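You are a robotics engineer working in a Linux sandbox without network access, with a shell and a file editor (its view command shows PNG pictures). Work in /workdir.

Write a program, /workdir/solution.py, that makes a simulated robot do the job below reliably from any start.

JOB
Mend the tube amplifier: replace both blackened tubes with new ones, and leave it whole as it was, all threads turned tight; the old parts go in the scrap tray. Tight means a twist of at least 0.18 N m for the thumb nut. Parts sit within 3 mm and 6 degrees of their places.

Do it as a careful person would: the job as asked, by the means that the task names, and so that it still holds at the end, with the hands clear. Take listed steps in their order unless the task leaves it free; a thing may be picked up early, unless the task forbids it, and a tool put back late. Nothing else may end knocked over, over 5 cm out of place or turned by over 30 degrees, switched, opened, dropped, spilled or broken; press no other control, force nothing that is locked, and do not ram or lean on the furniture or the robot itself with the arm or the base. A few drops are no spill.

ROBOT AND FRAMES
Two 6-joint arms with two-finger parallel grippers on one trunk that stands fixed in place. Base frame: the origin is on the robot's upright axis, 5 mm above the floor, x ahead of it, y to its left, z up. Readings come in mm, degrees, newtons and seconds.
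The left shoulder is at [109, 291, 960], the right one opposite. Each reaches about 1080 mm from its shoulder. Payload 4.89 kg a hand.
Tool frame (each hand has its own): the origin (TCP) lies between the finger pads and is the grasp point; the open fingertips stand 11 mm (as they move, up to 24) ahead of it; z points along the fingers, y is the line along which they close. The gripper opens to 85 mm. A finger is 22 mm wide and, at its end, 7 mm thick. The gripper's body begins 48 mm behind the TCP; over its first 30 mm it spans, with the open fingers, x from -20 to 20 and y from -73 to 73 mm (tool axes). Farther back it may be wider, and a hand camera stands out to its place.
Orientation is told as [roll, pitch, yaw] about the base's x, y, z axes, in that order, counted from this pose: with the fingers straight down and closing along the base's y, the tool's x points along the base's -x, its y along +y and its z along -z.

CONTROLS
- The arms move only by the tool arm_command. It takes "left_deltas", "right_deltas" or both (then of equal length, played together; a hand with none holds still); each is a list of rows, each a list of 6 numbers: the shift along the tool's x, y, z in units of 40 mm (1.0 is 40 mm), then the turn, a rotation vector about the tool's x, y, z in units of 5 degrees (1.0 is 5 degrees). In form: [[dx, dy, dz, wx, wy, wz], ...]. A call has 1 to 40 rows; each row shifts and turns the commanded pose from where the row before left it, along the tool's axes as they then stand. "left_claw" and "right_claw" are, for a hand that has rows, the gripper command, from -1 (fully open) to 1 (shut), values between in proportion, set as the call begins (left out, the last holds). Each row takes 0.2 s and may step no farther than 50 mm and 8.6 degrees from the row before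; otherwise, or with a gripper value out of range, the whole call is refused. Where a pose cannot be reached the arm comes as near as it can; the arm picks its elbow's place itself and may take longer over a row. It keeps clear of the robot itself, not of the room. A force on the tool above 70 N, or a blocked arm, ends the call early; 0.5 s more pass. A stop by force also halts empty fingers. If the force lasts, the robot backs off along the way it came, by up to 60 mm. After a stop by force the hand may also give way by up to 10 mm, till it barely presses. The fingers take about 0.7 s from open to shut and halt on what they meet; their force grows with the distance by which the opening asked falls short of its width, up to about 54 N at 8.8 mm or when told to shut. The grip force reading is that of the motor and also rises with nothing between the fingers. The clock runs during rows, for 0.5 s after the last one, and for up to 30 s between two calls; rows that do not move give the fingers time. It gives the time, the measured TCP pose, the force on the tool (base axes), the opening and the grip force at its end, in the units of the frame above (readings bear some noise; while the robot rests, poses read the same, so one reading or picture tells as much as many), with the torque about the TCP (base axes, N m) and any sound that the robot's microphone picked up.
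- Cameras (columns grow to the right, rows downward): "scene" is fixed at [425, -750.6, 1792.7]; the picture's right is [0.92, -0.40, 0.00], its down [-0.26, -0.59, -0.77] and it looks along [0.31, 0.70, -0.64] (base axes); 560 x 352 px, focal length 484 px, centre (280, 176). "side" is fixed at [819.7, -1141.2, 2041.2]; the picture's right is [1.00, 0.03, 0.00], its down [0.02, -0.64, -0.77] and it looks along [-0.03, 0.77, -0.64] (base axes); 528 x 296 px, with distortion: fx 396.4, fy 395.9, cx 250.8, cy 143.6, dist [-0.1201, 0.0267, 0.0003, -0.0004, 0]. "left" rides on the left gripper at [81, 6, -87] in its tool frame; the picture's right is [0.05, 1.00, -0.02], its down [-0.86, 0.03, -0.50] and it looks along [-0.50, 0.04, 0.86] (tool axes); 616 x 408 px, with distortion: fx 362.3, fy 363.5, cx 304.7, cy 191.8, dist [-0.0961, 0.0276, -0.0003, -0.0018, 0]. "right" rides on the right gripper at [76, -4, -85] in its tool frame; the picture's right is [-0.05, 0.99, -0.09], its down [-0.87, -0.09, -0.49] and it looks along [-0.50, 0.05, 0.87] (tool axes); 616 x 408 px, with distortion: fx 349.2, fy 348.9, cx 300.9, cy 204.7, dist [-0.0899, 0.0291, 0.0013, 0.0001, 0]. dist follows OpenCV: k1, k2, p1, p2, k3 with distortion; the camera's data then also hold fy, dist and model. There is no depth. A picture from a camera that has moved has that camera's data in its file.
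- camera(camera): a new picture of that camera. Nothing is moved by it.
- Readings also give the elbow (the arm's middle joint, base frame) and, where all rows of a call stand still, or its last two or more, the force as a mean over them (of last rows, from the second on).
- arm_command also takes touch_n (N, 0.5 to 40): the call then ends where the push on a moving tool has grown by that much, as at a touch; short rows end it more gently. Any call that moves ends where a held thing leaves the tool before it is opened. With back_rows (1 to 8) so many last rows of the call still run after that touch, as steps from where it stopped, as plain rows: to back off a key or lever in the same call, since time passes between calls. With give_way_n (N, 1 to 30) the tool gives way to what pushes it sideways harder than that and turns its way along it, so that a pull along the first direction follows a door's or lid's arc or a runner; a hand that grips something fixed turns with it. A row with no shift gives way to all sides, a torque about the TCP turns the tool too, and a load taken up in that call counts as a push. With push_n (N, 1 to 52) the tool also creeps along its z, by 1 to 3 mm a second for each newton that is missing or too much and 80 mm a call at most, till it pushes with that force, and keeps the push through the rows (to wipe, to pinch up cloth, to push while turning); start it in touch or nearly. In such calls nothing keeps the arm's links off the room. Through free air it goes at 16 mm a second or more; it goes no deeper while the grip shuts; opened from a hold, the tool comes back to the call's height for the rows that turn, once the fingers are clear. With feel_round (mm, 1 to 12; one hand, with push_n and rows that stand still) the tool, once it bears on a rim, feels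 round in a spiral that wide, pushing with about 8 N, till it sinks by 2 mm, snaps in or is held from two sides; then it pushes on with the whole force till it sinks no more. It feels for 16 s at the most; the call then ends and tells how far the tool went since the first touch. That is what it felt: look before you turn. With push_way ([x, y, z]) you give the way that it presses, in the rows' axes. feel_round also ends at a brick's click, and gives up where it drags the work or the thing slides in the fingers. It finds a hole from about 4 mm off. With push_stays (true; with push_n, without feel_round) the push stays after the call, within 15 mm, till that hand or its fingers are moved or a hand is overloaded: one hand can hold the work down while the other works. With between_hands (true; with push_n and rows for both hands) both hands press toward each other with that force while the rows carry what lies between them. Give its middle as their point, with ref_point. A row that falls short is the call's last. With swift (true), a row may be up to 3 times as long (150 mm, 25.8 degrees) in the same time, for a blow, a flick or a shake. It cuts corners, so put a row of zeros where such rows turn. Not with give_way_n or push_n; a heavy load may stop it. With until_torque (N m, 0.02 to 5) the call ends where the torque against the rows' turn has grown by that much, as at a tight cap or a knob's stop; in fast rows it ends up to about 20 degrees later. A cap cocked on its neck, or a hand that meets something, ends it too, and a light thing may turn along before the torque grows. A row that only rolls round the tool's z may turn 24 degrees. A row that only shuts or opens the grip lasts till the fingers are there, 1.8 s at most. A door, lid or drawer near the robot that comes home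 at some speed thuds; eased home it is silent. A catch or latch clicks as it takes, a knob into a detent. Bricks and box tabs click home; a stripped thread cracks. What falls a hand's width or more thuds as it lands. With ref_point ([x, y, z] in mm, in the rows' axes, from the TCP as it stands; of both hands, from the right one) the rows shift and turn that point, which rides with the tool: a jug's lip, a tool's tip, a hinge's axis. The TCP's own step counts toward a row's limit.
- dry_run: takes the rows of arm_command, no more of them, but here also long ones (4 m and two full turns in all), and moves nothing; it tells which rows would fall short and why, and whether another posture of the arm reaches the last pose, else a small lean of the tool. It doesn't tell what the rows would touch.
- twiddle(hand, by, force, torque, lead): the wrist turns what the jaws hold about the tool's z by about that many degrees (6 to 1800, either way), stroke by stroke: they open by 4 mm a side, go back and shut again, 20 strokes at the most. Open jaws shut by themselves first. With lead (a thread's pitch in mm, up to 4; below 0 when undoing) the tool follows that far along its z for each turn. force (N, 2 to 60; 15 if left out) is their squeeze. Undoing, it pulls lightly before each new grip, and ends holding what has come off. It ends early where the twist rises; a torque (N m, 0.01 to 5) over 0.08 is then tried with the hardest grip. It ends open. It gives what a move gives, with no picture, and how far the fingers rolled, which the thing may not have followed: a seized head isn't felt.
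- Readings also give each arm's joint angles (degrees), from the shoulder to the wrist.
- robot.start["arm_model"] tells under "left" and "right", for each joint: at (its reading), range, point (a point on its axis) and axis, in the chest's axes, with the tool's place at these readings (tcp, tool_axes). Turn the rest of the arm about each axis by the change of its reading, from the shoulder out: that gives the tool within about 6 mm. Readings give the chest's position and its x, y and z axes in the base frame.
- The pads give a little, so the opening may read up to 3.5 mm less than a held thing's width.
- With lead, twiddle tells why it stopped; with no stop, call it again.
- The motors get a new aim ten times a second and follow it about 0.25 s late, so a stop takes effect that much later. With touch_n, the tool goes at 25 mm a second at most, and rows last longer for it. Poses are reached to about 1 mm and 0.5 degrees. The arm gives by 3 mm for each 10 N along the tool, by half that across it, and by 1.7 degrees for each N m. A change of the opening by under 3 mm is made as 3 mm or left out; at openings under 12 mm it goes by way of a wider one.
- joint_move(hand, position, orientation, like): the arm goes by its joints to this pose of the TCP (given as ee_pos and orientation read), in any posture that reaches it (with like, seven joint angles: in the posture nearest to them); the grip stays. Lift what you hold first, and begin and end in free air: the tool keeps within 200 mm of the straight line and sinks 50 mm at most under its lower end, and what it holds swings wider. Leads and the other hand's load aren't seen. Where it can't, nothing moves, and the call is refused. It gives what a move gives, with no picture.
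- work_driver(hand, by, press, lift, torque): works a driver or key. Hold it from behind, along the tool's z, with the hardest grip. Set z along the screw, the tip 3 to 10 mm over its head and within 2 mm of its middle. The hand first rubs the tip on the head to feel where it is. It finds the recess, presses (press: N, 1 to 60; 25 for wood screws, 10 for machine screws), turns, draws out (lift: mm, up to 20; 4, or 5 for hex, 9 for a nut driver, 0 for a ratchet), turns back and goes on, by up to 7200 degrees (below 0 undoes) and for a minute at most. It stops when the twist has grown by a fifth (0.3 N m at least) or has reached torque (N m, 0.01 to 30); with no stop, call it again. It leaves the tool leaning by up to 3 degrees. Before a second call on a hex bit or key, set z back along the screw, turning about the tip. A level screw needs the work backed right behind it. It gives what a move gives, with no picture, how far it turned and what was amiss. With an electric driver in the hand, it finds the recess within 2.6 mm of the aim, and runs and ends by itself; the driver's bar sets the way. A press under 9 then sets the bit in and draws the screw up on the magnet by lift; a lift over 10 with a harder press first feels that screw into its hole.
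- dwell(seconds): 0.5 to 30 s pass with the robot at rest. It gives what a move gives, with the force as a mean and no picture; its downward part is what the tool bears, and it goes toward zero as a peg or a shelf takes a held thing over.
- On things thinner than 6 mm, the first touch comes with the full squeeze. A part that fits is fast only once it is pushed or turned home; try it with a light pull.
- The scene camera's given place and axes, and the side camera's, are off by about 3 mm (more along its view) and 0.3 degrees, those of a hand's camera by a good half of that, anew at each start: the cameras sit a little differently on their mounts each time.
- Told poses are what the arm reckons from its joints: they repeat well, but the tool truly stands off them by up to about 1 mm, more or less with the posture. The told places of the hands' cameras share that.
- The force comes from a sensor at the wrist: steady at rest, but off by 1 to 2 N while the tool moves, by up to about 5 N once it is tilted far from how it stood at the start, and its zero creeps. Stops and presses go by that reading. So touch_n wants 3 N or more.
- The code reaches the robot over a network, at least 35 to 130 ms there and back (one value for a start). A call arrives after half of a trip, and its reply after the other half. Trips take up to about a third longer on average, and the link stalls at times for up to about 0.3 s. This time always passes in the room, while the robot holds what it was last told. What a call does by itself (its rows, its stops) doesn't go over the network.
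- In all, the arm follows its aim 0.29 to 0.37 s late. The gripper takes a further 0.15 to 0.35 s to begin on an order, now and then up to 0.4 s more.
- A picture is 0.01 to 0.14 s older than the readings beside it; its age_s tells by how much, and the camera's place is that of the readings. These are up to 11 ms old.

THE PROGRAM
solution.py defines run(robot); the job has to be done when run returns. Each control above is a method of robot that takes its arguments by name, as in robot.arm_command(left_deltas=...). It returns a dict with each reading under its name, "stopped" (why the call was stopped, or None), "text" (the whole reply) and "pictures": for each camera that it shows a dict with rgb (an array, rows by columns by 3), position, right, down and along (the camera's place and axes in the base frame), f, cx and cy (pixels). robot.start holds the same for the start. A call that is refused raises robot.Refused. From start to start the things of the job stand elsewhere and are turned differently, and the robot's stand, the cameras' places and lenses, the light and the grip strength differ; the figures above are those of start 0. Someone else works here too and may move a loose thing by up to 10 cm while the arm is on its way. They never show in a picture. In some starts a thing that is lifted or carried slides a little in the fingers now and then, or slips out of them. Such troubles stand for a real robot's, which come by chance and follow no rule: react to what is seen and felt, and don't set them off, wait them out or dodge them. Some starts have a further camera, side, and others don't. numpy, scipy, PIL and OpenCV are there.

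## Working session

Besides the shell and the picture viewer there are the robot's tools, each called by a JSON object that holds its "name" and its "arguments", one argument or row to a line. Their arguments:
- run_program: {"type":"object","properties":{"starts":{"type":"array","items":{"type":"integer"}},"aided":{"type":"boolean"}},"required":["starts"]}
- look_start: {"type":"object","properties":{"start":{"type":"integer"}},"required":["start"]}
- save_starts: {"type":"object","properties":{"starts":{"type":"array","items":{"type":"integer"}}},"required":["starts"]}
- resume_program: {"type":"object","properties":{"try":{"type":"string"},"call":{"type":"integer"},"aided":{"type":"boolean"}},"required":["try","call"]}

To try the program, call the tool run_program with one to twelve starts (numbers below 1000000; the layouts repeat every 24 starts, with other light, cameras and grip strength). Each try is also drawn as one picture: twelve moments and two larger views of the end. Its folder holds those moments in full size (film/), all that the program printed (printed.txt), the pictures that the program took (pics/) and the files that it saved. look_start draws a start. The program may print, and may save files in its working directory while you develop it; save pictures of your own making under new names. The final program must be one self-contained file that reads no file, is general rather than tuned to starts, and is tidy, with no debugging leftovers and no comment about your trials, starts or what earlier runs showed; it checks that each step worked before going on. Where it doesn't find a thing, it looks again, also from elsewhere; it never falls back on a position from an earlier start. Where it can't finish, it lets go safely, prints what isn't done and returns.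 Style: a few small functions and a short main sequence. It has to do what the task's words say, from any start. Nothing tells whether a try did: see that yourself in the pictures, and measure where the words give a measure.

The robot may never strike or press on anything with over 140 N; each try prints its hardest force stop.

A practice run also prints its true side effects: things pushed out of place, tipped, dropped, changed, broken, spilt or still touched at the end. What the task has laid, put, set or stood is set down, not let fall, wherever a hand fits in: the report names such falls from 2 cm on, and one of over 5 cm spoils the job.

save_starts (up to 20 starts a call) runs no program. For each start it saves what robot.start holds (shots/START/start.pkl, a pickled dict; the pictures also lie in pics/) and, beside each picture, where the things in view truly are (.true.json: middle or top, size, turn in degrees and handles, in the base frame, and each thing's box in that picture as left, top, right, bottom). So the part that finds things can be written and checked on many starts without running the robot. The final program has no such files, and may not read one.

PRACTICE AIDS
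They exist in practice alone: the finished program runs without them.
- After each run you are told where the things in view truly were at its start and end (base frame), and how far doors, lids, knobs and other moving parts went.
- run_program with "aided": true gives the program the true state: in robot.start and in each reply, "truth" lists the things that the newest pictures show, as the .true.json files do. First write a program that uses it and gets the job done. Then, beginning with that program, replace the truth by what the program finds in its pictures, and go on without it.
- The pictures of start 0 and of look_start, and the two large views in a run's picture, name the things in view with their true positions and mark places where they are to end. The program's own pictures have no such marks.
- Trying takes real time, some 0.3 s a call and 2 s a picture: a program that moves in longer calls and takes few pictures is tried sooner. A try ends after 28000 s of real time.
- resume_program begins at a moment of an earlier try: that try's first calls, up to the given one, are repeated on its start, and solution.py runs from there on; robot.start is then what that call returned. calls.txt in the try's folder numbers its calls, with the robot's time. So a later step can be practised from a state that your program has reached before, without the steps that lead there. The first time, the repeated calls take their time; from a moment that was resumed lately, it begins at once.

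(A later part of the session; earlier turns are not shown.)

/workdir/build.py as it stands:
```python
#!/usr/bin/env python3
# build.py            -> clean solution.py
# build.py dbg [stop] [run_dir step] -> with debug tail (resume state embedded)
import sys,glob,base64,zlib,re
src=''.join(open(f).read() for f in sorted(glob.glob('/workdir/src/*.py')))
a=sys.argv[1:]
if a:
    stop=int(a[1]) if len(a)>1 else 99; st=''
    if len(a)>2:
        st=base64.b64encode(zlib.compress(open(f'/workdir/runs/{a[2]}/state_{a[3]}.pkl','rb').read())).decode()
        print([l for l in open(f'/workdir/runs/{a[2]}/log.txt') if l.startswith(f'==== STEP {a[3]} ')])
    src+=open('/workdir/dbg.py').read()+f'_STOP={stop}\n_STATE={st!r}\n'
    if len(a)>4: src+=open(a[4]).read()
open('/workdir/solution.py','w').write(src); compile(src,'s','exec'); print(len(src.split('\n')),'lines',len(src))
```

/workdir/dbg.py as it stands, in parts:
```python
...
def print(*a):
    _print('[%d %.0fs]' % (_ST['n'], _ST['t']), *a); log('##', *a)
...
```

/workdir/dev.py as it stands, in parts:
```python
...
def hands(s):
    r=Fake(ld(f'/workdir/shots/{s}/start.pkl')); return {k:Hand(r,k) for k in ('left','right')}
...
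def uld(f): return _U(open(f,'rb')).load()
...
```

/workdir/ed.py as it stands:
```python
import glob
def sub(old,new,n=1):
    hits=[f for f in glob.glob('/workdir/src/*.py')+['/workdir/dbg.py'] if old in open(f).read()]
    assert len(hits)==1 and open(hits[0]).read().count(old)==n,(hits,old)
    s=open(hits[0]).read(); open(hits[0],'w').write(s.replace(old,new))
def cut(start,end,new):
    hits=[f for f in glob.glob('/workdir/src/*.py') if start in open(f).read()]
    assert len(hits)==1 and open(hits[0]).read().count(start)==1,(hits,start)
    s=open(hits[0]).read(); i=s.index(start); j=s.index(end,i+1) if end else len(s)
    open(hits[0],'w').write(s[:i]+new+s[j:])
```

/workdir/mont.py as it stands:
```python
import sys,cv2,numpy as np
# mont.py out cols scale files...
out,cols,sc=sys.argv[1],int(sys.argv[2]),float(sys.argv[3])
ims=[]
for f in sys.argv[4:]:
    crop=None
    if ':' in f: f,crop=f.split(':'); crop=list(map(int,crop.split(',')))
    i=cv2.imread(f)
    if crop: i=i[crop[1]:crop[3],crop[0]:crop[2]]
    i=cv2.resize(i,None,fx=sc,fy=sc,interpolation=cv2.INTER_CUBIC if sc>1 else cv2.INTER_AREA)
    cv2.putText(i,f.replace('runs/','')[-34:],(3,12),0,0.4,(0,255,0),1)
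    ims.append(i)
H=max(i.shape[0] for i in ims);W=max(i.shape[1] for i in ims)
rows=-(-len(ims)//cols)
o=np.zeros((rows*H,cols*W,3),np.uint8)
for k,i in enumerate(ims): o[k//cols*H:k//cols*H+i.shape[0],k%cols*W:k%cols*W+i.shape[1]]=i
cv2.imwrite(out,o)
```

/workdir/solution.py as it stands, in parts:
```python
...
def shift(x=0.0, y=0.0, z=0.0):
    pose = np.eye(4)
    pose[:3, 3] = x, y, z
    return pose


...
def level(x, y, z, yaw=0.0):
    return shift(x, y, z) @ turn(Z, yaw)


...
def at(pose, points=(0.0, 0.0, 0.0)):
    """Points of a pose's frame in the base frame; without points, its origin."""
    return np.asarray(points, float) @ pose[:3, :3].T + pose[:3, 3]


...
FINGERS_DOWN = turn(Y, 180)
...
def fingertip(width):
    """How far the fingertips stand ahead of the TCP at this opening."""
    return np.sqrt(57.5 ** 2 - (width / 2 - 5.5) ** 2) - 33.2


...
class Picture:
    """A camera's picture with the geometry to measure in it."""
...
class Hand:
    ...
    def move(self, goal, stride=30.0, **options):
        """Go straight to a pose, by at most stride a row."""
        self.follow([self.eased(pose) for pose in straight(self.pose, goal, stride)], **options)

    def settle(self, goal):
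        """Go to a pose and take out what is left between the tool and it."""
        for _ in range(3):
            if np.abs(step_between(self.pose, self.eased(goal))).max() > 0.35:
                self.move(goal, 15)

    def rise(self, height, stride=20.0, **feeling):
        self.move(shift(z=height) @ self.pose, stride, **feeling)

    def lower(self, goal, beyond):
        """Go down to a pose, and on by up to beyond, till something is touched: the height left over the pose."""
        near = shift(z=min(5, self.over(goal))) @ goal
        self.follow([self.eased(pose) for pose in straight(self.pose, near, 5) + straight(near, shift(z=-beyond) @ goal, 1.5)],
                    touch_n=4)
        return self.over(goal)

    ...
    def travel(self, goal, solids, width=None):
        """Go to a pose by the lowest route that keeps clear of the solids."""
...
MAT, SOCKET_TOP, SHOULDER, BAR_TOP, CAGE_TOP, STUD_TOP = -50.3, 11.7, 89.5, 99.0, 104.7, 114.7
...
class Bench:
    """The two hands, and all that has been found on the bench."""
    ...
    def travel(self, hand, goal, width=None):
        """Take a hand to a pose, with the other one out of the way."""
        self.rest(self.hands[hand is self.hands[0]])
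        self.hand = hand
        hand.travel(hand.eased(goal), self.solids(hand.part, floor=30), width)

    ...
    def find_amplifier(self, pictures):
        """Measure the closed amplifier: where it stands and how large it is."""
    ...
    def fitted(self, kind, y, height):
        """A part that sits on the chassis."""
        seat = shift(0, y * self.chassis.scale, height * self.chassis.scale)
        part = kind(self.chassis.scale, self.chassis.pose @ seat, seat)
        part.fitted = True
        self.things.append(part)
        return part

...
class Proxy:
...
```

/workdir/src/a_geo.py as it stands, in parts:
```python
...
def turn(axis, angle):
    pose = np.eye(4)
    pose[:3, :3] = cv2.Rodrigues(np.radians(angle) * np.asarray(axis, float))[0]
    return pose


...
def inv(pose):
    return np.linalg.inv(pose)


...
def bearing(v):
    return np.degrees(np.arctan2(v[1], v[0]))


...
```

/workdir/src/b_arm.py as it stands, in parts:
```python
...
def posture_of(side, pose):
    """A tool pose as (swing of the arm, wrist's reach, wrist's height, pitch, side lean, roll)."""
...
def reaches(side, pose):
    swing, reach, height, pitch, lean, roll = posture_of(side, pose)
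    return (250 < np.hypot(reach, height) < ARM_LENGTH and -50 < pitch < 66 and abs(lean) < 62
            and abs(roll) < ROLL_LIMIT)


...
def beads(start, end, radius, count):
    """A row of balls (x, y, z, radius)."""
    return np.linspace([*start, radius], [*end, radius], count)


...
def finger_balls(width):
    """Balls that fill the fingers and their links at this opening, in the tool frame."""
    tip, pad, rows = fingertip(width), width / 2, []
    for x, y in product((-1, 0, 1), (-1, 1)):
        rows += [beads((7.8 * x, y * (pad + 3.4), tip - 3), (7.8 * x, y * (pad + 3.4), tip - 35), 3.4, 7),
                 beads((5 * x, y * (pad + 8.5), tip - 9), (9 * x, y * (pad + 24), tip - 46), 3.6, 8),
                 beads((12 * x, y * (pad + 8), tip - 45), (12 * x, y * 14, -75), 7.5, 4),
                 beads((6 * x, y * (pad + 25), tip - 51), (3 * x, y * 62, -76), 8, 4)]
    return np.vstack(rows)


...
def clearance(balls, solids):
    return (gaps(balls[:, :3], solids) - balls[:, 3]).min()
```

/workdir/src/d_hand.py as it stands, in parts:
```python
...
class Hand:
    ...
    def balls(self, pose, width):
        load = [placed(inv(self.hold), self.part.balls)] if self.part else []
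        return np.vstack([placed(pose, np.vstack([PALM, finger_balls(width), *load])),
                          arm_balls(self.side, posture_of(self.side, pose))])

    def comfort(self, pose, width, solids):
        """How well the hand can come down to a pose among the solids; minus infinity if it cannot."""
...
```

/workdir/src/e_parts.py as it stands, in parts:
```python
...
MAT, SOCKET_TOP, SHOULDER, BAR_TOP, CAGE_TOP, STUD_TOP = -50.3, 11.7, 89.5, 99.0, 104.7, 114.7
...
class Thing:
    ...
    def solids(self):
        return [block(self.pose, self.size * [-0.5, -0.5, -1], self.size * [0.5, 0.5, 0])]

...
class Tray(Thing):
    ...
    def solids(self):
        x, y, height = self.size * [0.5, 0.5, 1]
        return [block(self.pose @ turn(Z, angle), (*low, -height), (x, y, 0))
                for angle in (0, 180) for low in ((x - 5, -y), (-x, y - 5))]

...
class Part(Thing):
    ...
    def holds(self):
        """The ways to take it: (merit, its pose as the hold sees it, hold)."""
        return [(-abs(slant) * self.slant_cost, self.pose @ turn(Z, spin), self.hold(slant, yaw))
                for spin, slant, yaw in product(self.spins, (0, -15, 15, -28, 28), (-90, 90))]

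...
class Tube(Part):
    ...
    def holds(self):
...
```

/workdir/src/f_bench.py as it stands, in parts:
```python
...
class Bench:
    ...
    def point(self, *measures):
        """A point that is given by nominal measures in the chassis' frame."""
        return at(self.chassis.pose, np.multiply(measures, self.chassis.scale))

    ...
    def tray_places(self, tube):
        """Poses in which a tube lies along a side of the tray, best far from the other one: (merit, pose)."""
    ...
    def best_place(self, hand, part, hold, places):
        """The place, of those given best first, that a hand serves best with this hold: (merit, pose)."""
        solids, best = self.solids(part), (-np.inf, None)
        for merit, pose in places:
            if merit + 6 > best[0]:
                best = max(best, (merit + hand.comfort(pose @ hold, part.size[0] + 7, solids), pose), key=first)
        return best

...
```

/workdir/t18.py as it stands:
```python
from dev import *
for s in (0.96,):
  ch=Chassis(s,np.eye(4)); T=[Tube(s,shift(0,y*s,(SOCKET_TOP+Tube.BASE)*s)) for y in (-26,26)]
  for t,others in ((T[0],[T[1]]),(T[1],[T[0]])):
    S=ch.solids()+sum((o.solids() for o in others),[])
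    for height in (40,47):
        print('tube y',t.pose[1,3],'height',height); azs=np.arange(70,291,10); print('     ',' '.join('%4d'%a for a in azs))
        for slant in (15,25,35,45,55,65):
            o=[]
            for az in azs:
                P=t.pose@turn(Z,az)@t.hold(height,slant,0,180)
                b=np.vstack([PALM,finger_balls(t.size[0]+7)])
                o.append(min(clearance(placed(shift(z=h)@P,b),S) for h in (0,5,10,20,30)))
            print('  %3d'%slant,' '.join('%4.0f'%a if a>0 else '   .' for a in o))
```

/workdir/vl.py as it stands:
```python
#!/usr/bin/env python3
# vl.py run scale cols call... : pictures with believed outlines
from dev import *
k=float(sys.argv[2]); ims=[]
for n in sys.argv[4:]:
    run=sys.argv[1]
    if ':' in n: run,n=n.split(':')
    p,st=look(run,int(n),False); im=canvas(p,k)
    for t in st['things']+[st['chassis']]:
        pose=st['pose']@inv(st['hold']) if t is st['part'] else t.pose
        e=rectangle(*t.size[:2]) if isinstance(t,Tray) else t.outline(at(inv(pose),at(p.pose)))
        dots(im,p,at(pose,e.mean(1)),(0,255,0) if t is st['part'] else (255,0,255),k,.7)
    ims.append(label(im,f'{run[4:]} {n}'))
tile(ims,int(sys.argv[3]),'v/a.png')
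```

View /workdir/v/a.png

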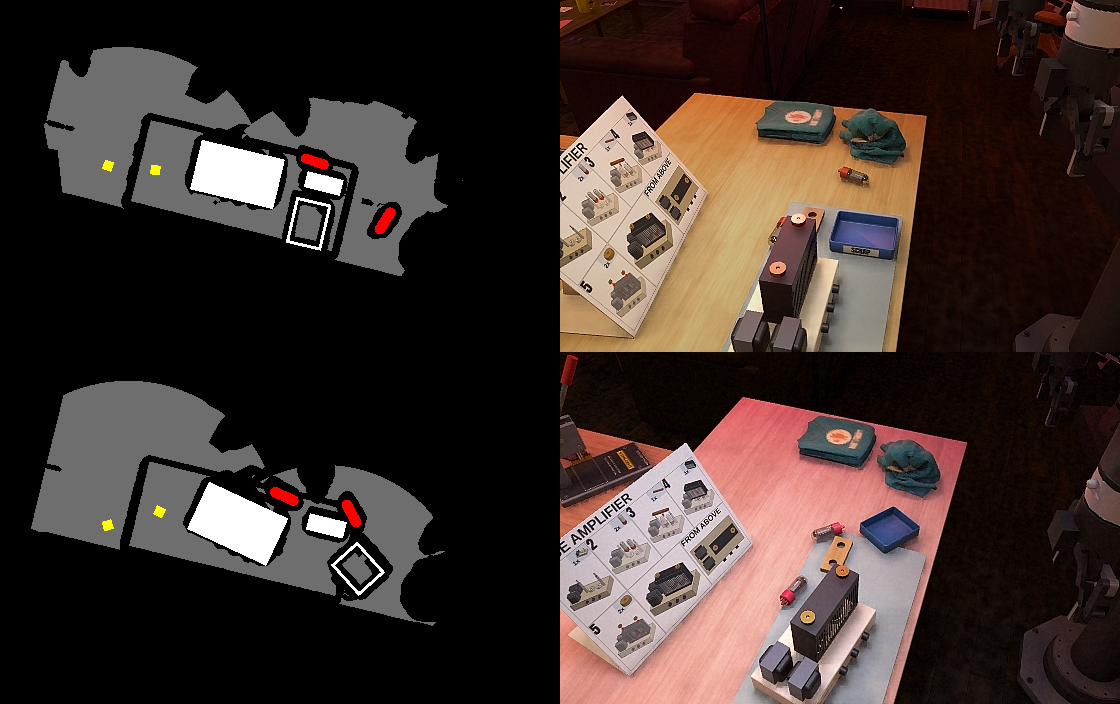

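```bash
cd /workdir && cat > t15.py <<'E'
from dev import *
for s in sys.argv[1:]:
    B,steps,_,_=uld(f'runs/016_start{s}/state_4.pkl'); p=steps[4][1]; h=B.hands[0]; S=B.solids(p); P=B.tray_places(p); print(len(P),B.tray.size)
    for m,pose,hold in p.holds():
        c=h.comfort(pose@hold,p.size[0]+p.slack,S)
        if c>-99: print(round(m,1),round(c,1),'az',bearing(-(inv(B.chassis.pose)@pose@hold)[:,2]).round(),posture_of('left',pose@hold),B.best_place(h,p,hold,P)[0])
E
python t15.py 0; grep -n "def hold" -A8 src/e_parts.py | tail -24
```

```text
16 [104.77 135.18  32.  ]
0.0 4.2 az -100.0 [-16.65 797.46 102.5  -25.02  44.82 123.51] -inf
-0.7 -1.7 az -110.0 [-15.29 746.79 108.76  -9.65  39.01 105.12] -inf
-0.7 4.1 az -100.0 [-14.74 776.02 120.97 -16.84  36.83 116.8 ] -inf
-0.7 4.2 az -90.0 [-13.93 803.72 131.01 -22.97  33.69 127.38] -inf
-0.7 -6.7 az -100.0 [-18.13 820.53  81.63 -35.72  51.98 132.39] -inf
-1.3 3.5 az 70.0 [   5.4   689.82  126.18   -5.15  -29.59 -100.35] -inf
-1.3 4.7 az 80.0 [  5.51 666.85 116.3    0.52 -30.   -88.97] -inf
-1.3 5.0 az 90.0 [  5.34 645.63 106.18   6.33 -29.39 -77.27] -inf
-1.3 4.9 az 100.0 [  4.85 626.88  96.44  11.98 -27.71 -65.47] -inf
-1.3 3.7 az 110.0 [  4.03 611.13  87.66  17.18 -24.98 -53.79] -inf
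-1.3 1.1 az -110.0 [-12.8  733.27 126.4   -5.28  29.57 100.6 ] -inf
-1.3 3.7 az -100.0 [-12.43 755.37 135.53 -10.56  28.24 111.51] -inf
-1.3 4.0 az -90.0 [-11.84 776.32 143.56 -15.28  26.13 121.82] -inf
-1.3 3.6 az -80.0 [-11.05 795.37 150.33 -19.35  23.38 131.5 ] -inf
-1.3 -5.1 az -70.0 [-10.1  811.88 155.83 -22.73  20.13 140.59] -inf
125-        return [(-abs(slant) * self.slant_cost, self.pose @ turn(Z, spin), self.hold(slant, yaw))
126-                for spin, slant, yaw in product(self.spins, (0, -15, 15, -28, 28), (-90, 90))]
127-
128-    def loosen(self, hand):
129-        hand.rise(self.travel, 5, touch_n=9)
130-        if hand.stopped:
131-            raise Trouble("the %s does not come free" % self.name)
--
242:    def hold(self, slant=55, height=GRIP, roll=0):
243-        """The tool at a slant to the axis, with its tips as far past it as the ground under a lying tube allows."""
244-        a, r = np.radians([slant, abs(roll)])
245-        bite = ((12.8 * self.scale - 23 * np.sin(r)) / np.cos(r) - 9.5 * abs(np.cos(a))) / max(np.sin(a), 0.2)
246-        return (shift(z=height * self.scale) @ turn(Y, slant) @ FINGERS_DOWN @ turn(Z, 180 * (slant < 90))
247-                @ shift(z=bite - fingertip(self.size[0])))
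248-
249:    def holds(self):
250-        if not self.low:
251-            return [(-abs(slant - 50) / 15, self.pose @ turn(Z, spin), self.hold(slant))
252-                    for slant, spin in product((50, 40, 60, 30), self.spins)]
253-        upward = self.pose @ turn(Z, bearing(self.pose[2]))
254-        return [(-abs(abs(slant - 90) - 30) / 15 - (roll / 11) ** 2 - abs(height - self.GRIP) / 10,
255-                 upward @ turn(Z, roll), self.hold(slant, height, roll))
256-                for height, slant, roll in product((self.GRIP, 25), (35, 45, 55, 65, 75, 89, 91, 105, 120, 135, 145),
257-                                                   (0, -10, 10, -20, 20, -30, 30))]
```

```bash
cd /workdir && cat > x1.py <<'E'
def run(robot):
    robot = Proxy(robot)
    bench = _ST['bench'] = Bench(robot)
    bench.find_amplifier([Picture(shot) for shot in bench.robot.start["pictures"].values()])
    cage = bench.fitted(Cage, 0, CAGE_TOP); h = bench.hands[0]
    for u in (4, 9, 12, 15, 18, 22, 26):
        P = cage.pose @ level(-(cage.size[0]/2 + 18 + u), 0, fingertip(36), 90) @ FINGERS_DOWN
        if u == 4: bench.travel(h, shift(z=40) @ P, 36)
        h.move(shift(z=6) @ P); h.settle(shift(z=5) @ P)
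        d = h.lower(P, 60)
        print(u, 'depth', round(-d, 1), 'true u', round(-at(inv(cage.pose) @ h.pose)[0] - cage.size[0]/2 - h.width/2, 1), h.force)
        h.rise(6 - d)
    h.rise(50)
E
./build.py dbg && cat x1.py >> solution.py
```

```text
1325 lines 63237
```

{"name": "run_program", "arguments": {
  "starts": [0],
  "aided": true
}}

```text
start 0: the program ran to its end; ended at 101 s after 50 calls; force stops 0; side effects: none; picture: runs/017_start0/film.png
truly, at the start (base frame, mm): tube cage middle [843.0, 258.0, 846.0], turned -73.0 degrees; red-based tube middle [838.0, 67.0, 787.0], turned -53.0 degrees; red-based tube middle [931.0, -25.0, 759.0], turned -101.0 degrees; thumb nut middle [826.0, 316.0, 905.0], turned -73.0 degrees; thumb nut middle [860.0, 200.0, 906.0], turned -165.0 degrees; blackened tube middle [836.0, 283.0, 839.0], turned -73.0 degrees; blackened tube middle [851.0, 233.0, 839.0], turned -73.0 degrees; scrap tray top [743.0, 63.0, 748.0], turned 93.0 degrees
truly, at the end (base frame, mm): tube cage middle [843.0, 258.0, 846.0], turned -73.0 degrees; red-based tube middle [838.0, 67.0, 787.0], turned -53.0 degrees; red-based tube middle [931.0, -25.0, 759.0], turned -101.0 degrees; thumb nut middle [826.0, 316.0, 905.0], turned -73.0 degrees; thumb nut middle [860.0, 200.0, 906.0], turned -165.0 degrees; blackened tube middle [836.0, 283.0, 839.0], turned -73.0 degrees; blackened tube middle [851.0, 233.0, 839.0], turned -73.0 degrees; scrap tray top [743.0, 63.0, 748.0], turned 93.0 degrees; amplifier chassis middle [827.0, 294.0, 826.0], turned -73.0 degrees; repair board middle [799.0, 280.0, 746.0], turned -87.0 degrees; scrap tray middle [743.0, 63.0, 759.0], turned 93.0 degrees
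[12 29s] 4 depth 0.1 true u 3.5 [ 0.3 -0.1  1.6]
[18 37s] 9 depth 5.6 true u 9.4 [-0.5 -0.6  2. ]
[24 45s] 12 depth 5.8 true u 10.8 [0.2 0.  1.4]
[30 58s] 15 depth 38.4 true u 15.2 [-0.2  0.2  1.5]
[36 71s] 18 depth 39.5 true u 17.5 [0.1 0.5 1.1]
[42 84s] 22 depth 41.9 true u 21.9 [ 0.5 -0.4  0.8]
[48 98s] 26 depth 44.0 true u 25.7 [ 0.2 -1.4  0.9]
```

```bash
cd /workdir && python - <<'E'
from ed import *
sub("beads((5 * x, y * (pad + 8.5), tip - 9), (9 * x, y * (pad + 24), tip - 46), 3.6, 8),","""beads((5 * x, y * (pad + 9), tip - 9), (5 * x, y * (pad + 10.5), tip - 38), 3.7, 6),
                 beads((6 * x, y * (pad + 12), tip - 45), (6 * x, y * (pad + 19), tip - 48), 7.5, 2),""")
E
python t18.py | head -8; (for s in 0 1 2 4 5 9 10 11 12 13 15 16; do echo 016_start$s; done) | xargs python t10.py
```

```text
tube y -24.96 height 40
        70   80   90  100  110  120  130  140  150  160  170  180  190  200  210  220  230  240  250  260  270  280  290
016_start0: t[-50. 291.]a0 t[ 10. 291.]a0 c[ 40. 482.]a0 r[  0. 231.]a0 1
   old l a50 r0 [-25.  45. 124.] -> [-24.  33. -50.] az-104   old l a40 r0 [  3. -40. -85.] -> [  5. -38.  99.] az76
   new [959. -27. 751.] 178 | l a65 r10 [  20.   17. -164.] -> [45. 53. 38.] az-150 2
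   new [838.  68. 763.] 37 | l a50 r1 [ 45. -24. -21.] -> [-25.  45. 124.] az-100 2
016_start1: t[-68. 262.]a0 t[-10. 281.]a0 c[-19. 446.]a0 r[136. 262.]a0 1
   old l a50 r0 [ 4. 50. 85.] -> [-40.   2.  -3.] az-1   old l a50 r0 [ -35.  -38. -139.] -> [-40.   5.  -6.] az-1
   new [900. 368. 757.] -105 | l a65 r10 [  -5.   26. -101.] -> [65.  9.  4.] az-150 2
   new [860.  -0. 758.] 13 | l a120 r0 [  24.   16. -148.] -> [  3. -30.  95.] az90[692.  -8.] | l a55 r0 [-16.  32. -61.] -> [ 3. 55. 86.] az-90 4
016_start2: t[-67. 260.]a0 t[ 10. 260.]a0 c[-77. 443.]a0 r[-135.  202.]a0 1
   old l a50 r0 [-6. 50. 98.] -> [-13. -38.  69.] az77   old l a50 r0 [ -26.  -45. -124.] -> [-13. -38.  69.] az77
   new [ 919. -163.  758.] 83 | r a135 r-20 [-16. -48.  95.] -> [-44. -11.  11.] az-0[ 723. -340.] | l a45 r0 [  43.   16. -164.] -> [ -21.  -41. -121.] az90 4
   new [1061.  -67.  757.] -91 | r a55 r-30 [ 32. -34.  93.] -> [  32.   15. -158.] az180[ 723. -340.] | l a55 r0 [  33.   12. -162.] -> [ -9.  55. 101.] az-90 5
016_start4: t[-10. 280.]a0 t[ 10. 425.]a0 c[124. 497.]a0 r[ 83. 217.]a15 1
   old r a50 r0 [ 13. -49. -74.] -> [ -9. -27.  70.] az-80   old l a30 r0 [ -6.  30. 101.] -> [ 35. -35. 140.] az100
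   new [ 933. -126.  756.] -100 | r a65 r10 [ -5. -25. 102.] -> [ 64. -17.  -8.] az-150 2
   new [952. -30. 755.] -108 | r a45 r30 [-10. -50. 117.] -> [  43.   15. -164.] az150[ 890. -275.] | r a55 r0 [  33.   12. -163.] -> [ 14. -54. -73.] az-100 4
016_start5: t[-71. 294.]a0 t[-10. 294.]a0 c[-20. 466.]a0 r[-20. 233.]a0 1
   old l a60 r0 [-34.  53. 130.] -> [-30.  -5.   9.] az-5   old l a30 r0 [ 4. 30. 82.] -> [-29.  40. -50.] az-95
   new [819. -65. 759.] -178 | l a65 r10 [  16.   21. -152.] -> [56. 41. 24.] az-150 3
   new [843. 139. 763.] -156 FAIL 4
016_start9: t[-70. 272.]a0 t[ 10. 272.]a0 c[-20. 443.]a0 r[161. 312.]a0 1
   old l a60 r0 [-33.  54. 128.] -> [-18.  -0.   0.] az-20   old l a60 r0 [51. 37. 26.] -> [-18.  -0.   0.] az-20
   new [938.  29. 754.] 108 | l a55 r-20 [ -4. -38. 117.] -> [  28.   23. -144.] az180[ 785. -189.] | l a45 r0 [  36.   29. -146.] -> [ -11.  -44. -106.] az90 4
   new [866. -55. 751.] 112 | l a65 r-0 [ 15. -19. 130.] -> [-39.  57. 134.] az-90 4
016_start10: t[-70. 271.]a0 t[-10. 271.]a0 c[-20. 442.]a15 r[-80. 211.]a28 2
   old l a60 r0 [-8. 60. 99.] -> [-18.  -0.   1.] az0   old l a60 r0 [58. 19. 11.] -> [-18.  -0.   1.] az0
   new [ 791. -154.  763.] 148 | r a120 r0 [-25. -18.  34.] -> [-19.  24. -50.] az90[668. -93.] | l a55 r-10 [-12.  35. -53.] -> [53. 18. 13.] az-150 5
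   new [943.  48. 766.] 72 | l a55 r10 [ -0. -35.  72.] -> [-6. 55. 97.] az-90 5
016_start11: t[-67. 297.]a0 t[-10. 297.]a0 c[-19. 460.]a0 r[-19. 240.]a0 1
   old r a50 r0 [ 16. -48. -69.] -> [-26.  31. -46.] az84   old l a50 r0 [ -6. -50. -98.] -> [  5. -40.  98.] az84
   new [ 842. -242.  756.] 96 | l a65 r10 [ 21. -14. 124.] -> [54. 44. 27.] az-150 2
   new [839. -93. 768.] -180 | r a50 r1 [ 46. -25. -24.] -> [ 16. -48. -69.] az-90 3
016_start12: t[-71. 275.]a0 t[-10. 275.]a0 c[-20. 448.]a0 r[122. 296.]a0 1
   old l a60 r0 [-27.  56. 121.] -> [-30.   2.  -4.] az-23   old l a60 r0 [54. 31. 20.] -> [-30.   4.  -7.] az-23
   new [918. 137. 757.] 157 | l a65 r10 [ 26.   4. 164.] -> [60. 33. 18.] az-150 2
   new [852.  33. 760.] 37 | l a65 r10 [-12. -25.  40.] -> [-33.  60. 127.] az-90 3
016_start13: t[-67. 297.]a0 t[ 10. 278.]a0 c[-19. 460.]a0 r[ 77. 259.]a0 1
   old l a50 r0 [-20.  47. 116.] -> [-38. -14.  18.] az11   old l a50 r0 [ -29.  -43. -129.] -> [-30.  27. -38.] az-79
   new [578. 614. 752.] 78 | l a135 r20 [  43.   25. -129.] -> [-42. -19.  20.] az0[799. 430.] | l a45 r0 [  35.   30. -144.] -> [ -24.  -39. -125.] az90 5
   new [717. 716. 752.] -14 | l a55 r-0 [-33.  24. -32.] -> [-25.  51. 120.] az-90 5
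016_start15: t[-72. 278.]a0 t[-134.  258.]a0 c[-124.  494.]a28 r[-41. 402.]a28 4
   old l a60 r0 [22. 57. 64.] -> [-20. -23.  48.] az67   old l a30 r0 [22. 20. 40.] -> [-36. -34.  37.] az67
   new [909.  46. 764.] 28 | l a120 r0 [  20.   20. -137.] -> [ -3. -30.  84.] az90[668. -37.] | l a55 r-10 [ -2.  36. -70.] -> [55. -2. -1.] az-150 6
   new [991. 280. 763.] -115 | l a35 r0 [  14.   54. -107.] -> [ -18.  -30. -123.] az100 6
016_start16: t[-72. 298.]a0 t[-10. 277.]a0 c[  0. 472.]a0 r[103. 257.]a0 1
   old l a60 r0 [-21.  58. 114.] -> [-13. -27.  62.] az54   old l a60 r0 [51. 38. 27.] -> [-18.   3. -10.] az-36
   new [900. -12. 769.] 144 FAIL 4
   new [892. -75. 770.] -114 | r a65 r20 [ -5. -31. 121.] -> [   8.   24. -109.] az120[ 812. -296.] | l a65 r0 [ 22. -13. 151.] -> [-26.  62. 119.] az-100 6Traceback (most recent call last):
  File "/workdir/t18.py", line 11, in <module>
    P=t.pose@turn(Z,az)@t.hold(height,slant,0,180)
                        ~~~~~~^^^^^^^^^^^^^^^^^^^^
TypeError: Tube.hold() takes from 1 to 4 positional arguments but 5 were given
```

```bash
cd /workdir && cat > t15.py <<'E'
from dev import *
for s,k in ((5,7),(16,6)):
    B,steps,_,_=uld(f'runs/016_start{s}/state_4.pkl'); p=steps[k][1]; h=B.hands[0]; S=B.solids(p)
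    print(p.pose,[(t.name,at(t.pose).round()) for t in B.things if isinstance(t,(Stand,NewTube))],B.point(0,0,MAT))
    print(max(h.comfort(pose@hold,p.size[0]+p.slack,S) for m,pose,hold in p.holds()))
E
python t15.py; grep -n "spot new tube True\|camera" runs/016_start5/log.txt | head -12;  grep -n "spot new tube True\|camera" runs/016_start16/log.txt | head -12
```

```text
[[  0.01  -0.41  -0.91 843.  ]
 [  0.     0.91  -0.41 139.06]
 [  1.    -0.     0.01 763.16]
 [  0.     0.     0.     1.  ]] [('new tube', array([819., -65., 759.])), ('new tube', array([843., 139., 763.])), ('tube stand', array([823.,  42., 764.]))] [758.9  244.78 750.95]
-inf
[[ -0.01   0.59  -0.81 899.65]
 [  0.     0.81   0.59 -12.44]
 [  1.    -0.    -0.01 768.96]
 [  0.     0.     0.     1.  ]] [('new tube', array([900., -12., 769.])), ('new tube', array([892., -75., 770.])), ('tube stand', array([837., -67., 772.]))] [847.93 154.54 758.18]
-inf
3:3 survey/find_amplifier/view/look camera left
5:5 survey/find_amplifier/view/look camera left
7:7 survey/find_amplifier/view/look camera left
16:9 survey/look_round/view/look camera left
22:11 survey/look_round/view/look camera left
28:13 survey/look_round/view/look camera left
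30:    spot new tube True [819.2 -64.7 759.1] y2.9 z[-1.   -0.03  0.01] cpu0.7
31:    spot new tube True [843.  139.1 763.2] y24.0 z[-0.91 -0.41  0.01] cpu0.7
35:16 survey/look_round/view/look camera right
40:19 park/approach/sight/look camera left
77:53 park/put/check_hold/look camera left
84:59 park/put/sight/look camera left
3:3 survey/find_amplifier/view/look camera left
5:5 survey/find_amplifier/view/look camera left
7:7 survey/find_amplifier/view/look camera left
16:9 survey/look_round/view/look camera left
22:11 survey/look_round/view/look camera left
29:14 survey/look_round/view/look camera right
31:    spot new tube True [899.7 -12.4 769. ] y144.1 z[-0.81  0.59 -0.01] cpu0.7
32:    spot new tube True [891.7 -75.  770.4] y-113.2 z[-0.41 -0.91 -0.  ] cpu0.7
35:16 survey/look_round/view/look camera right
40:19 park/approach/sight/look camera left
82:58 park/put/check_hold/look camera left
89:64 park/put/sight/look camera left
```

```bash
cd /workdir && python vl.py 016_start5 1.2 2 13 016_start16:14
```

```text
(no output)
```

View /workdir/v/a.png

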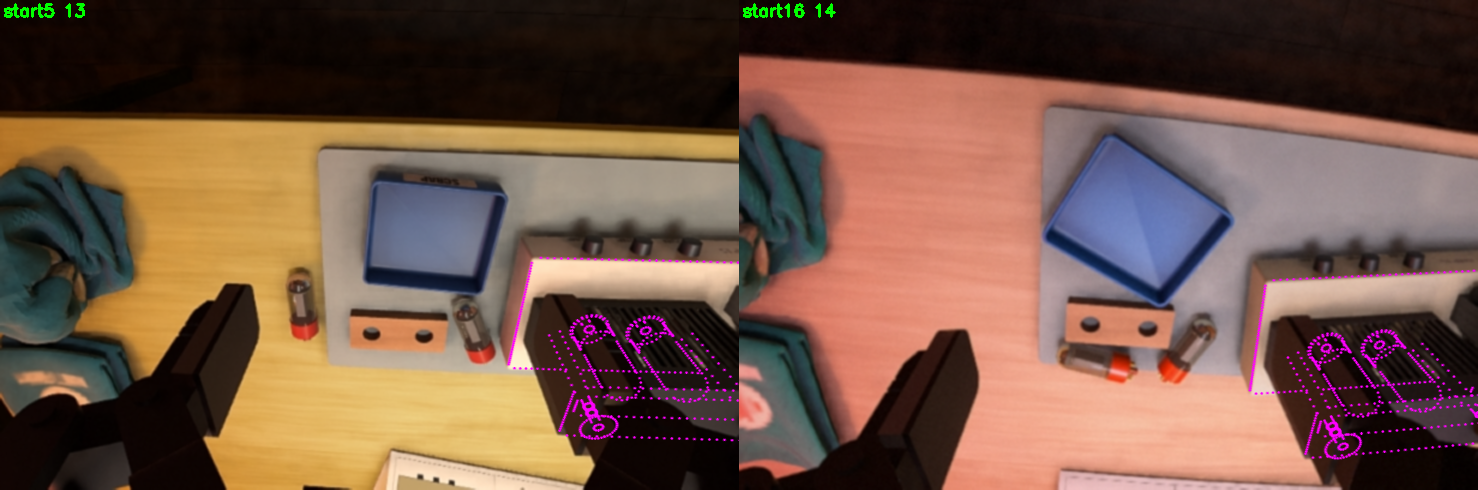

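```bash
cd /workdir && cat > t15.py <<'E'
from dev import *
for s,k in ((5,7),(16,6),(16,7)):
    B,steps,_,_=uld(f'runs/016_start{s}/state_4.pkl'); p=steps[k][1]; S=B.solids(p); R=[]
    up=p.pose@turn(Z,bearing(p.pose[2]))
    for h in B.hands:
      for height,slant,roll in product((47,40,32,25,18,12,0),(35,45,55,65,75,89,91,105,120,135,145),(0,-10,10,-20,20,-30,30)):
        P=up@turn(Z,roll)@p.hold(slant,height,roll)
        if reaches(h.side,P): R.append((round(clearance(h.balls(P,p.size[0]+10),S),1),h.side[0],height,slant,roll))
    print(s,k)
    for height in (47,40,32,25,18,12,0): print('  ',[tuple(map(str,r)) for r in sorted([r for r in R if r[2]==height],reverse=True)[:3]])
E
python t15.py
```

```text
5 7
   [('-4.7', 'r', '47', '45', '-30'), ('-4.7', 'r', '47', '35', '-20'), ('-4.7', 'l', '47', '45', '-30')]
   [('-4.7', 'l', '40', '35', '0'), ('-5.0', 'r', '40', '91', '-10'), ('-5.0', 'l', '40', '105', '-10')]
   [('-2.3', 'l', '32', '75', '-10'), ('-2.5', 'l', '32', '91', '-10'), ('-2.5', 'l', '32', '65', '-10')]
   [('-1.1', 'l', '25', '91', '-20'), ('-1.2', 'l', '25', '89', '-20'), ('-1.4', 'l', '25', '75', '-10')]
   [('-0.7', 'l', '18', '75', '-20'), ('-0.7', 'l', '18', '65', '-20'), ('-1.5', 'r', '18', '55', '-20')]
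   [('-0.5', 'r', '12', '55', '-20'), ('-0.5', 'l', '12', '55', '-20'), ('-1.7', 'l', '12', '75', '-30')]
   [('0.2', 'r', '0', '65', '-30'), ('0.2', 'l', '0', '65', '-30'), ('-0.0', 'l', '0', '75', '-30')]
16 6
   [('-0.4', 'r', '47', '75', '-10'), ('-0.4', 'l', '47', '75', '-10'), ('-0.8', 'r', '47', '91', '0')]
   [('-2.1', 'l', '40', '91', '10'), ('-2.7', 'r', '40', '55', '-20'), ('-2.7', 'l', '40', '55', '-20')]
   [('-3.2', 'l', '32', '89', '10'), ('-4.7', 'r', '32', '55', '-10'), ('-4.7', 'l', '32', '55', '-10')]
   [('-2.9', 'l', '25', '89', '10'), ('-3.1', 'l', '25', '75', '10'), ('-5.7', 'r', '25', '45', '-20')]
   [('-3.1', 'l', '18', '75', '10'), ('-5.7', 'r', '18', '120', '-30'), ('-7.4', 'r', '18', '105', '-30')]
   [('-2.4', 'r', '12', '105', '-30'), ('-2.8', 'l', '12', '75', '10'), ('-3.0', 'r', '12', '105', '-20')]
   [('7.7', 'l', '0', '75', '10'), ('7.4', 'r', '0', '91', '-10'), ('7.2', 'r', '0', '89', '-10')]
16 7
   [('8.4', 'r', '47', '65', '-30'), ('8.3', 'r', '47', '55', '-30'), ('8.0', 'r', '47', '45', '-30')]
   [('8.6', 'r', '40', '65', '-30'), ('8.5', 'r', '40', '55', '-30'), ('8.2', 'r', '40', '45', '-30')]
   [('9.2', 'r', '32', '65', '-30'), ('9.0', 'r', '32', '55', '-30'), ('8.6', 'r', '32', '45', '-30')]
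   [('9.9', 'r', '25', '65', '-30'), ('9.6', 'r', '25', '55', '-30'), ('9.2', 'r', '25', '45', '-30')]
   [('10.7', 'r', '18', '65', '-30'), ('10.4', 'r', '18', '55', '-30'), ('10.0', 'r', '18', '45', '-30')]
   [('11.5', 'r', '12', '65', '-30'), ('11.2', 'r', '12', '55', '-30'), ('10.7', 'r', '12', '45', '-30')]
   [('13.4', 'r', '0', '65', '-30'), ('13.0', 'r', '0', '55', '-30'), ('12.5', 'r', '0', '45', '-30')]
```

```bash
cd /workdir && ls runs | tr '\n' ' '; echo; grep -h -i -E "blocked|##" runs/01[2-5]*/log.txt | cut -c1-260 | head -30; python - <<'E'
import pickle
s=pickle.load(open('/workdir/shots/14/start.pkl','rb'))
print(s['arm_model']['left'])
E
```

```text
002_start0 003_start0 004_start0 005_start0 006_start0 008_start0 009_start1 009_start13 009_start14 009_start2 009_start5 009_start6 010_start1 010_start11 010_start13 010_start14 010_start17 010_start18 010_start19 010_start2 010_start4 010_start5 010_start6 010_start9 011_start0 012_start0 013_start10 013_start11 013_start13 013_start14 013_start15 013_start19 013_start2 013_start4 014_start0 015_start0 015_start6 016_start0 016_start1 016_start10 016_start11 016_start12 016_start13 016_start15 016_start16 016_start2 016_start4 016_start5 016_start9 017_start0 
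## Trying anew: stopped in row 1 (left hand): the held thing left the tool; the commanded pose is now the measured one
## Trying anew: neither hand can get at the thumb nut
## Trying anew: neither hand can get at the thumb nut
## Trying anew: neither hand can get at the thumb nut
## Trying anew: neither hand can get at the thumb nut
## Trying anew: neither hand can get at the thumb nut
## FAILED Traceback (most recent call last):
## done to step -1
## done to step -1
## done to step -1
## done to step -1
## done to step -1
## done to step -1
## done to step -1
## done to step -1
## Trying anew: neither hand can get at the retainer bar
## Trying anew: neither hand can get at the retainer bar
## Trying anew: neither hand can get at the retainer bar
## Trying anew: neither hand can get at the retainer bar
## Trying anew: neither hand can get at the retainer bar
## Trying anew: neither hand can get at the retainer bar
## FAILED Traceback (most recent call last):
## Trying anew: the tube does not go into its socket
## FAILED ine 1259, in run
246 521.7 put/fasten/enter/lower l 11  {'touch_n': 4} -> [682.8 440.1 886.8] [  0.5 -83.8  39.6] F [-0.8 -1.6 -3.6] T [0.36, -0.39, 0.04] w 28.5 g 36.9 stopped in row 5 (left hand): the arm was blocked (forearm on something outside); the commanded pose is now 
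247 526.1 put/fasten/enter/press l 10  {'push_n': 10, 'feel_round': 4} -> [677.  438.9 886.8] [ -4.7 -84.5  44.8] F [-0.6 -1.3 -3.3] T [0.32, -0.35, 0.04] w 28.5 g 37.0 stopped in row 10 (left hand): the arm was blocked (forearm on something outside); the comm
   TEXT left joints allow a turn about the tool's z of: [180.0, -170.0] | the left tool went since the first touch: [-5.4, -1.1, 10.3] | the left forearm leant on something, up to 80 N | hardest press of base, trunk or arm so far: 78 N | stops so far: 2 | stop
248 528.5 mount/put/fasten/press l 10  {'push_n': 35} -> [669.7 437.4 886.1] [ -9.2 -85.   49.3] F [-1.5 -1.2 -3.6] T [0.34, -0.39, -0.07] w 28.5 g 36.8 stopped in row 5 (left hand): the arm was blocked (forearm on something outside); the commanded pose is now
## Trying anew: the tube does not go into its socket
## Trying anew: the tube does not go into its socket
{'at': [-25.69, -2.55, 0.01, 87.33, 84.76, 89.96, -25.69], 'range': [[-170.0, 170.0], [-95.0, 112.0], [0.0, 0.0], [2.0, 164.0], [-66.0, 273.0], [-170.0, 170.0], [-175.0, 175.0]], 'point': [[60.0, 420.0, 0.0], [119.8, 295.6, 0.0], [119.8, 295.6, 0.0], [46.0, 405.5, 424.6], [397.8, 574.7, 460.3], [452.8, 460.2, 460.3], [542.9, 503.5, 360.2]], 'axis': [[0.0, 0.0, -1.0], [-0.4335, 0.9012, 0.0], [0.0, 0.0, 0.0], [-0.4335, 0.9012, 0.0], [0.4335, -0.9012, 0.0], [0.9012, 0.4335, -0.0003], [0.0, 0.0007, 1.0]], 'slides': [False, False, False, False, False, False, False], 'tcp': [542.9, 503.4, 218.2], 'tool_axes': [[-1.0, 0.0, 0.0], [0.0, 1.0, -0.0007], [0.0, -0.0007, -1.0]]}
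```

```bash
cd /workdir && grep -l "forearm" runs/015*/log.txt; grep -n "^24[3-6] " runs/015_start0/log.txt | cut -c1-200; grep -n "plan new\|plan cage\|plan ret\|spot scrap tray True" runs/015_start0/log.txt | cut -c1-200| tail -8; ls runs/015_start0/film
```

```text
runs/015_start6/log.txt
347:243 517.1 mount/take/settle/move l 2   -> [833.1  68.3 814.5] [ -0.3 -26.  -13.9] F [1.  0.5 1.9] T [-0.03, 0.26, -0.03] w 39.2 g 0.1  
348:244 518.2 mount/take/settle/move l 2   -> [832.8  67.7 814.4] [  0.3 -25.6 -14.1] F [0.9 0.4 2.1] T [-0.03, 0.25, -0.04] w 39.2 g 0.1  
349:245 519.5 mount/take/grip l 1 W21.9  -> [832.7  67.6 814.5] [  0.3 -25.6 -14.1] F [1.1 0.2 2. ] T [-0.03, 0.26, -0.04] w 28.4 g 31.1  
350:246 521.2 mount/take/rise/move l 5   -> [832.5  67.8 855. ] [  0.3 -25.6 -14.2] F [ 1.5 -0.7  1. ] T [0.11, 0.26, 0.02] w 28.4 g 31.0  
191:    plan retainer bar left slant 0 take [  0.   -0.  -71.5] put [ 0.  -0.  -0.6] at [810.7 510.  751.9] y106.4 z[0. 0. 1.] cpu0.0
195:    plan retainer bar left slant 0 take [  0.   -0.  -71.5] put [ 0.  -0.  -0.6] at [810.7 510.  751.9] y106.4 z[0. 0. 1.] cpu0.0
219:    spot scrap tray True [744.7  63.3 773.3] y3.2 z[0. 0. 1.] cpu0.0
258:    spot scrap tray True [743.7  64.5 773.6] y3.0 z[0. 0. 1.] cpu0.0
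298:    plan new tube left slant 55 take [  36.4    2.4 -159.7] put [34.2 46.1 46.7] at [838.9 278.9 815.3] y-132.6 z[0. 0. 1.] cpu0.1
302:    plan new tube left slant 65 take [  25.    -2.4 -161.1] put [44. 54. 40.] at [838.9 278.9 815.3] y-132.6 z[0. 0. 1.] cpu0.1
339:    plan new tube left slant 25 take [24.5 -2.9 -4.8] put [ 15.  -20.2 -52.3] at [854.4 229.1 815.2] y127.3 z[0. 0. 1.] cpu0.2
343:    plan new tube left slant 25 take [25.8  0.8  1.4] put [ 15.  -20.2 -52.3] at [854.4 229.1 815.2] y127.3 z[0. 0. 1.] cpu0.2
00_0s.png
01_36s.png
02_67s.png
03_96s.png
04_123s.png
05_160s.png
06_190s.png
07_238s.png
08_296s.png
09_373s.png
10_461s.png
11_566s.png
```

```bash
cd /workdir && ls runs/015_start6/film; grep -n "^24[3-6] " runs/015_start6/log.txt | cut -c1-200; grep -n "plan new\|plan cage\|plan ret\|spot scrap tray True" runs/015_start6/log.txt | cut -c1-200| head -9; cat runs/015_start6/calls.txt | sed -n '244,247p' | cut -c1-300
```

```text
00_0s.png
01_52s.png
02_98s.png
03_143s.png
04_199s.png
05_315s.png
06_439s.png
07_677s.png
08_793s.png
09_934s.png
10_1158s.png
11_1290s.png
349:243 517.0 fasten/enter/settle/move l 2   -> [688.1 441.3 882.2] [  6.7 -83.1  33.4] F [-0.7 -1.2 -2.2] T [0.21, -0.23, 0.02] w 28.5 g 37.5  
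350:244 518.2 fasten/enter/settle/move l 2   -> [688.2 441.3 881. ] [  5.8 -83.8  34.8] F [-0.5 -1.7 -2.4] T [0.22, -0.23, 0.1] w 28.5 g 36.9  
351:245 519.3 fasten/enter/settle/move l 2   -> [689.4 441.1 881.8] [  3.3 -83.4  36.7] F [-1.  -1.1 -3.2] T [0.31, -0.35, 0.0] w 28.5 g 37.2  
352:246 521.7 put/fasten/enter/lower l 11  {'touch_n': 4} -> [682.8 440.1 886.8] [  0.5 -83.8  39.6] F [-0.8 -1.6 -3.6] T [0.36, -0.39, 0.04] w 28.5 g 36.9 stopped in row 5 (left hand): the arm was bl
29:    spot scrap tray True [675.2 207.  779.6] y52.1 z[0. 0. 1.] cpu0.0
163:    plan cage left slant 0 take [ 0.   0.  88.1] put [-0.   0.  97.2] at [691.6 930.6 852.8] y55.7 z[0. 0. 1.] cpu0.0
167:    plan cage left slant 0 take [ 0.   0.  88.1] put [-0.   0.  97.2] at [691.6 930.6 852.8] y55.7 z[0. 0. 1.] cpu0.0
188:    plan retainer bar left slant 0 take [ 0.   0.  88.1] put [  0.   -0.  -24.7] at [640.  667.7 758. ] y-79.3 z[0. 0. 1.] cpu0.0
192:    plan retainer bar left slant 0 take [ 0.   0.  88.2] put [  0.   -0.  -24.7] at [640.  667.7 758. ] y-79.3 z[0. 0. 1.] cpu0.0
213:    spot scrap tray True [675.1 207.1 779.6] y52.1 z[0. 0. 1.] cpu0.0
291:    spot scrap tray True [673.7 207.2 780.2] y52.0 z[0. 0. 1.] cpu0.0
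329:    plan new tube left slant 75 take [-19.8   2.7  -7.5] put [74.8  9.2  2.5] at [701.4 452.  821.1] y-159.3 z[0. 0. 1.] cpu0.2
333:    plan new tube left slant 75 take [-24.3  -7.4  -7.9] put [70.6 38.8 12.4] at [701.4 452.  821.1] y-139.3 z[0. 0. 1.] cpu0.1
244 518.2 s arm_command
245 519.3 s arm_command
246 521.7 s arm_command
247 526.1 s arm_command
```

```bash
cd /workdir && python mont.py v/a.png 2 1.3 shots/6/pics/000_scene.png shots/14/pics/000_scene.png runs/015_start6/film/05* runs/015_start6/film/06* 2>&1 | tail -1; ls v | head -30
```

```text
a.png
b.png
sc0.png
sc1.png
```

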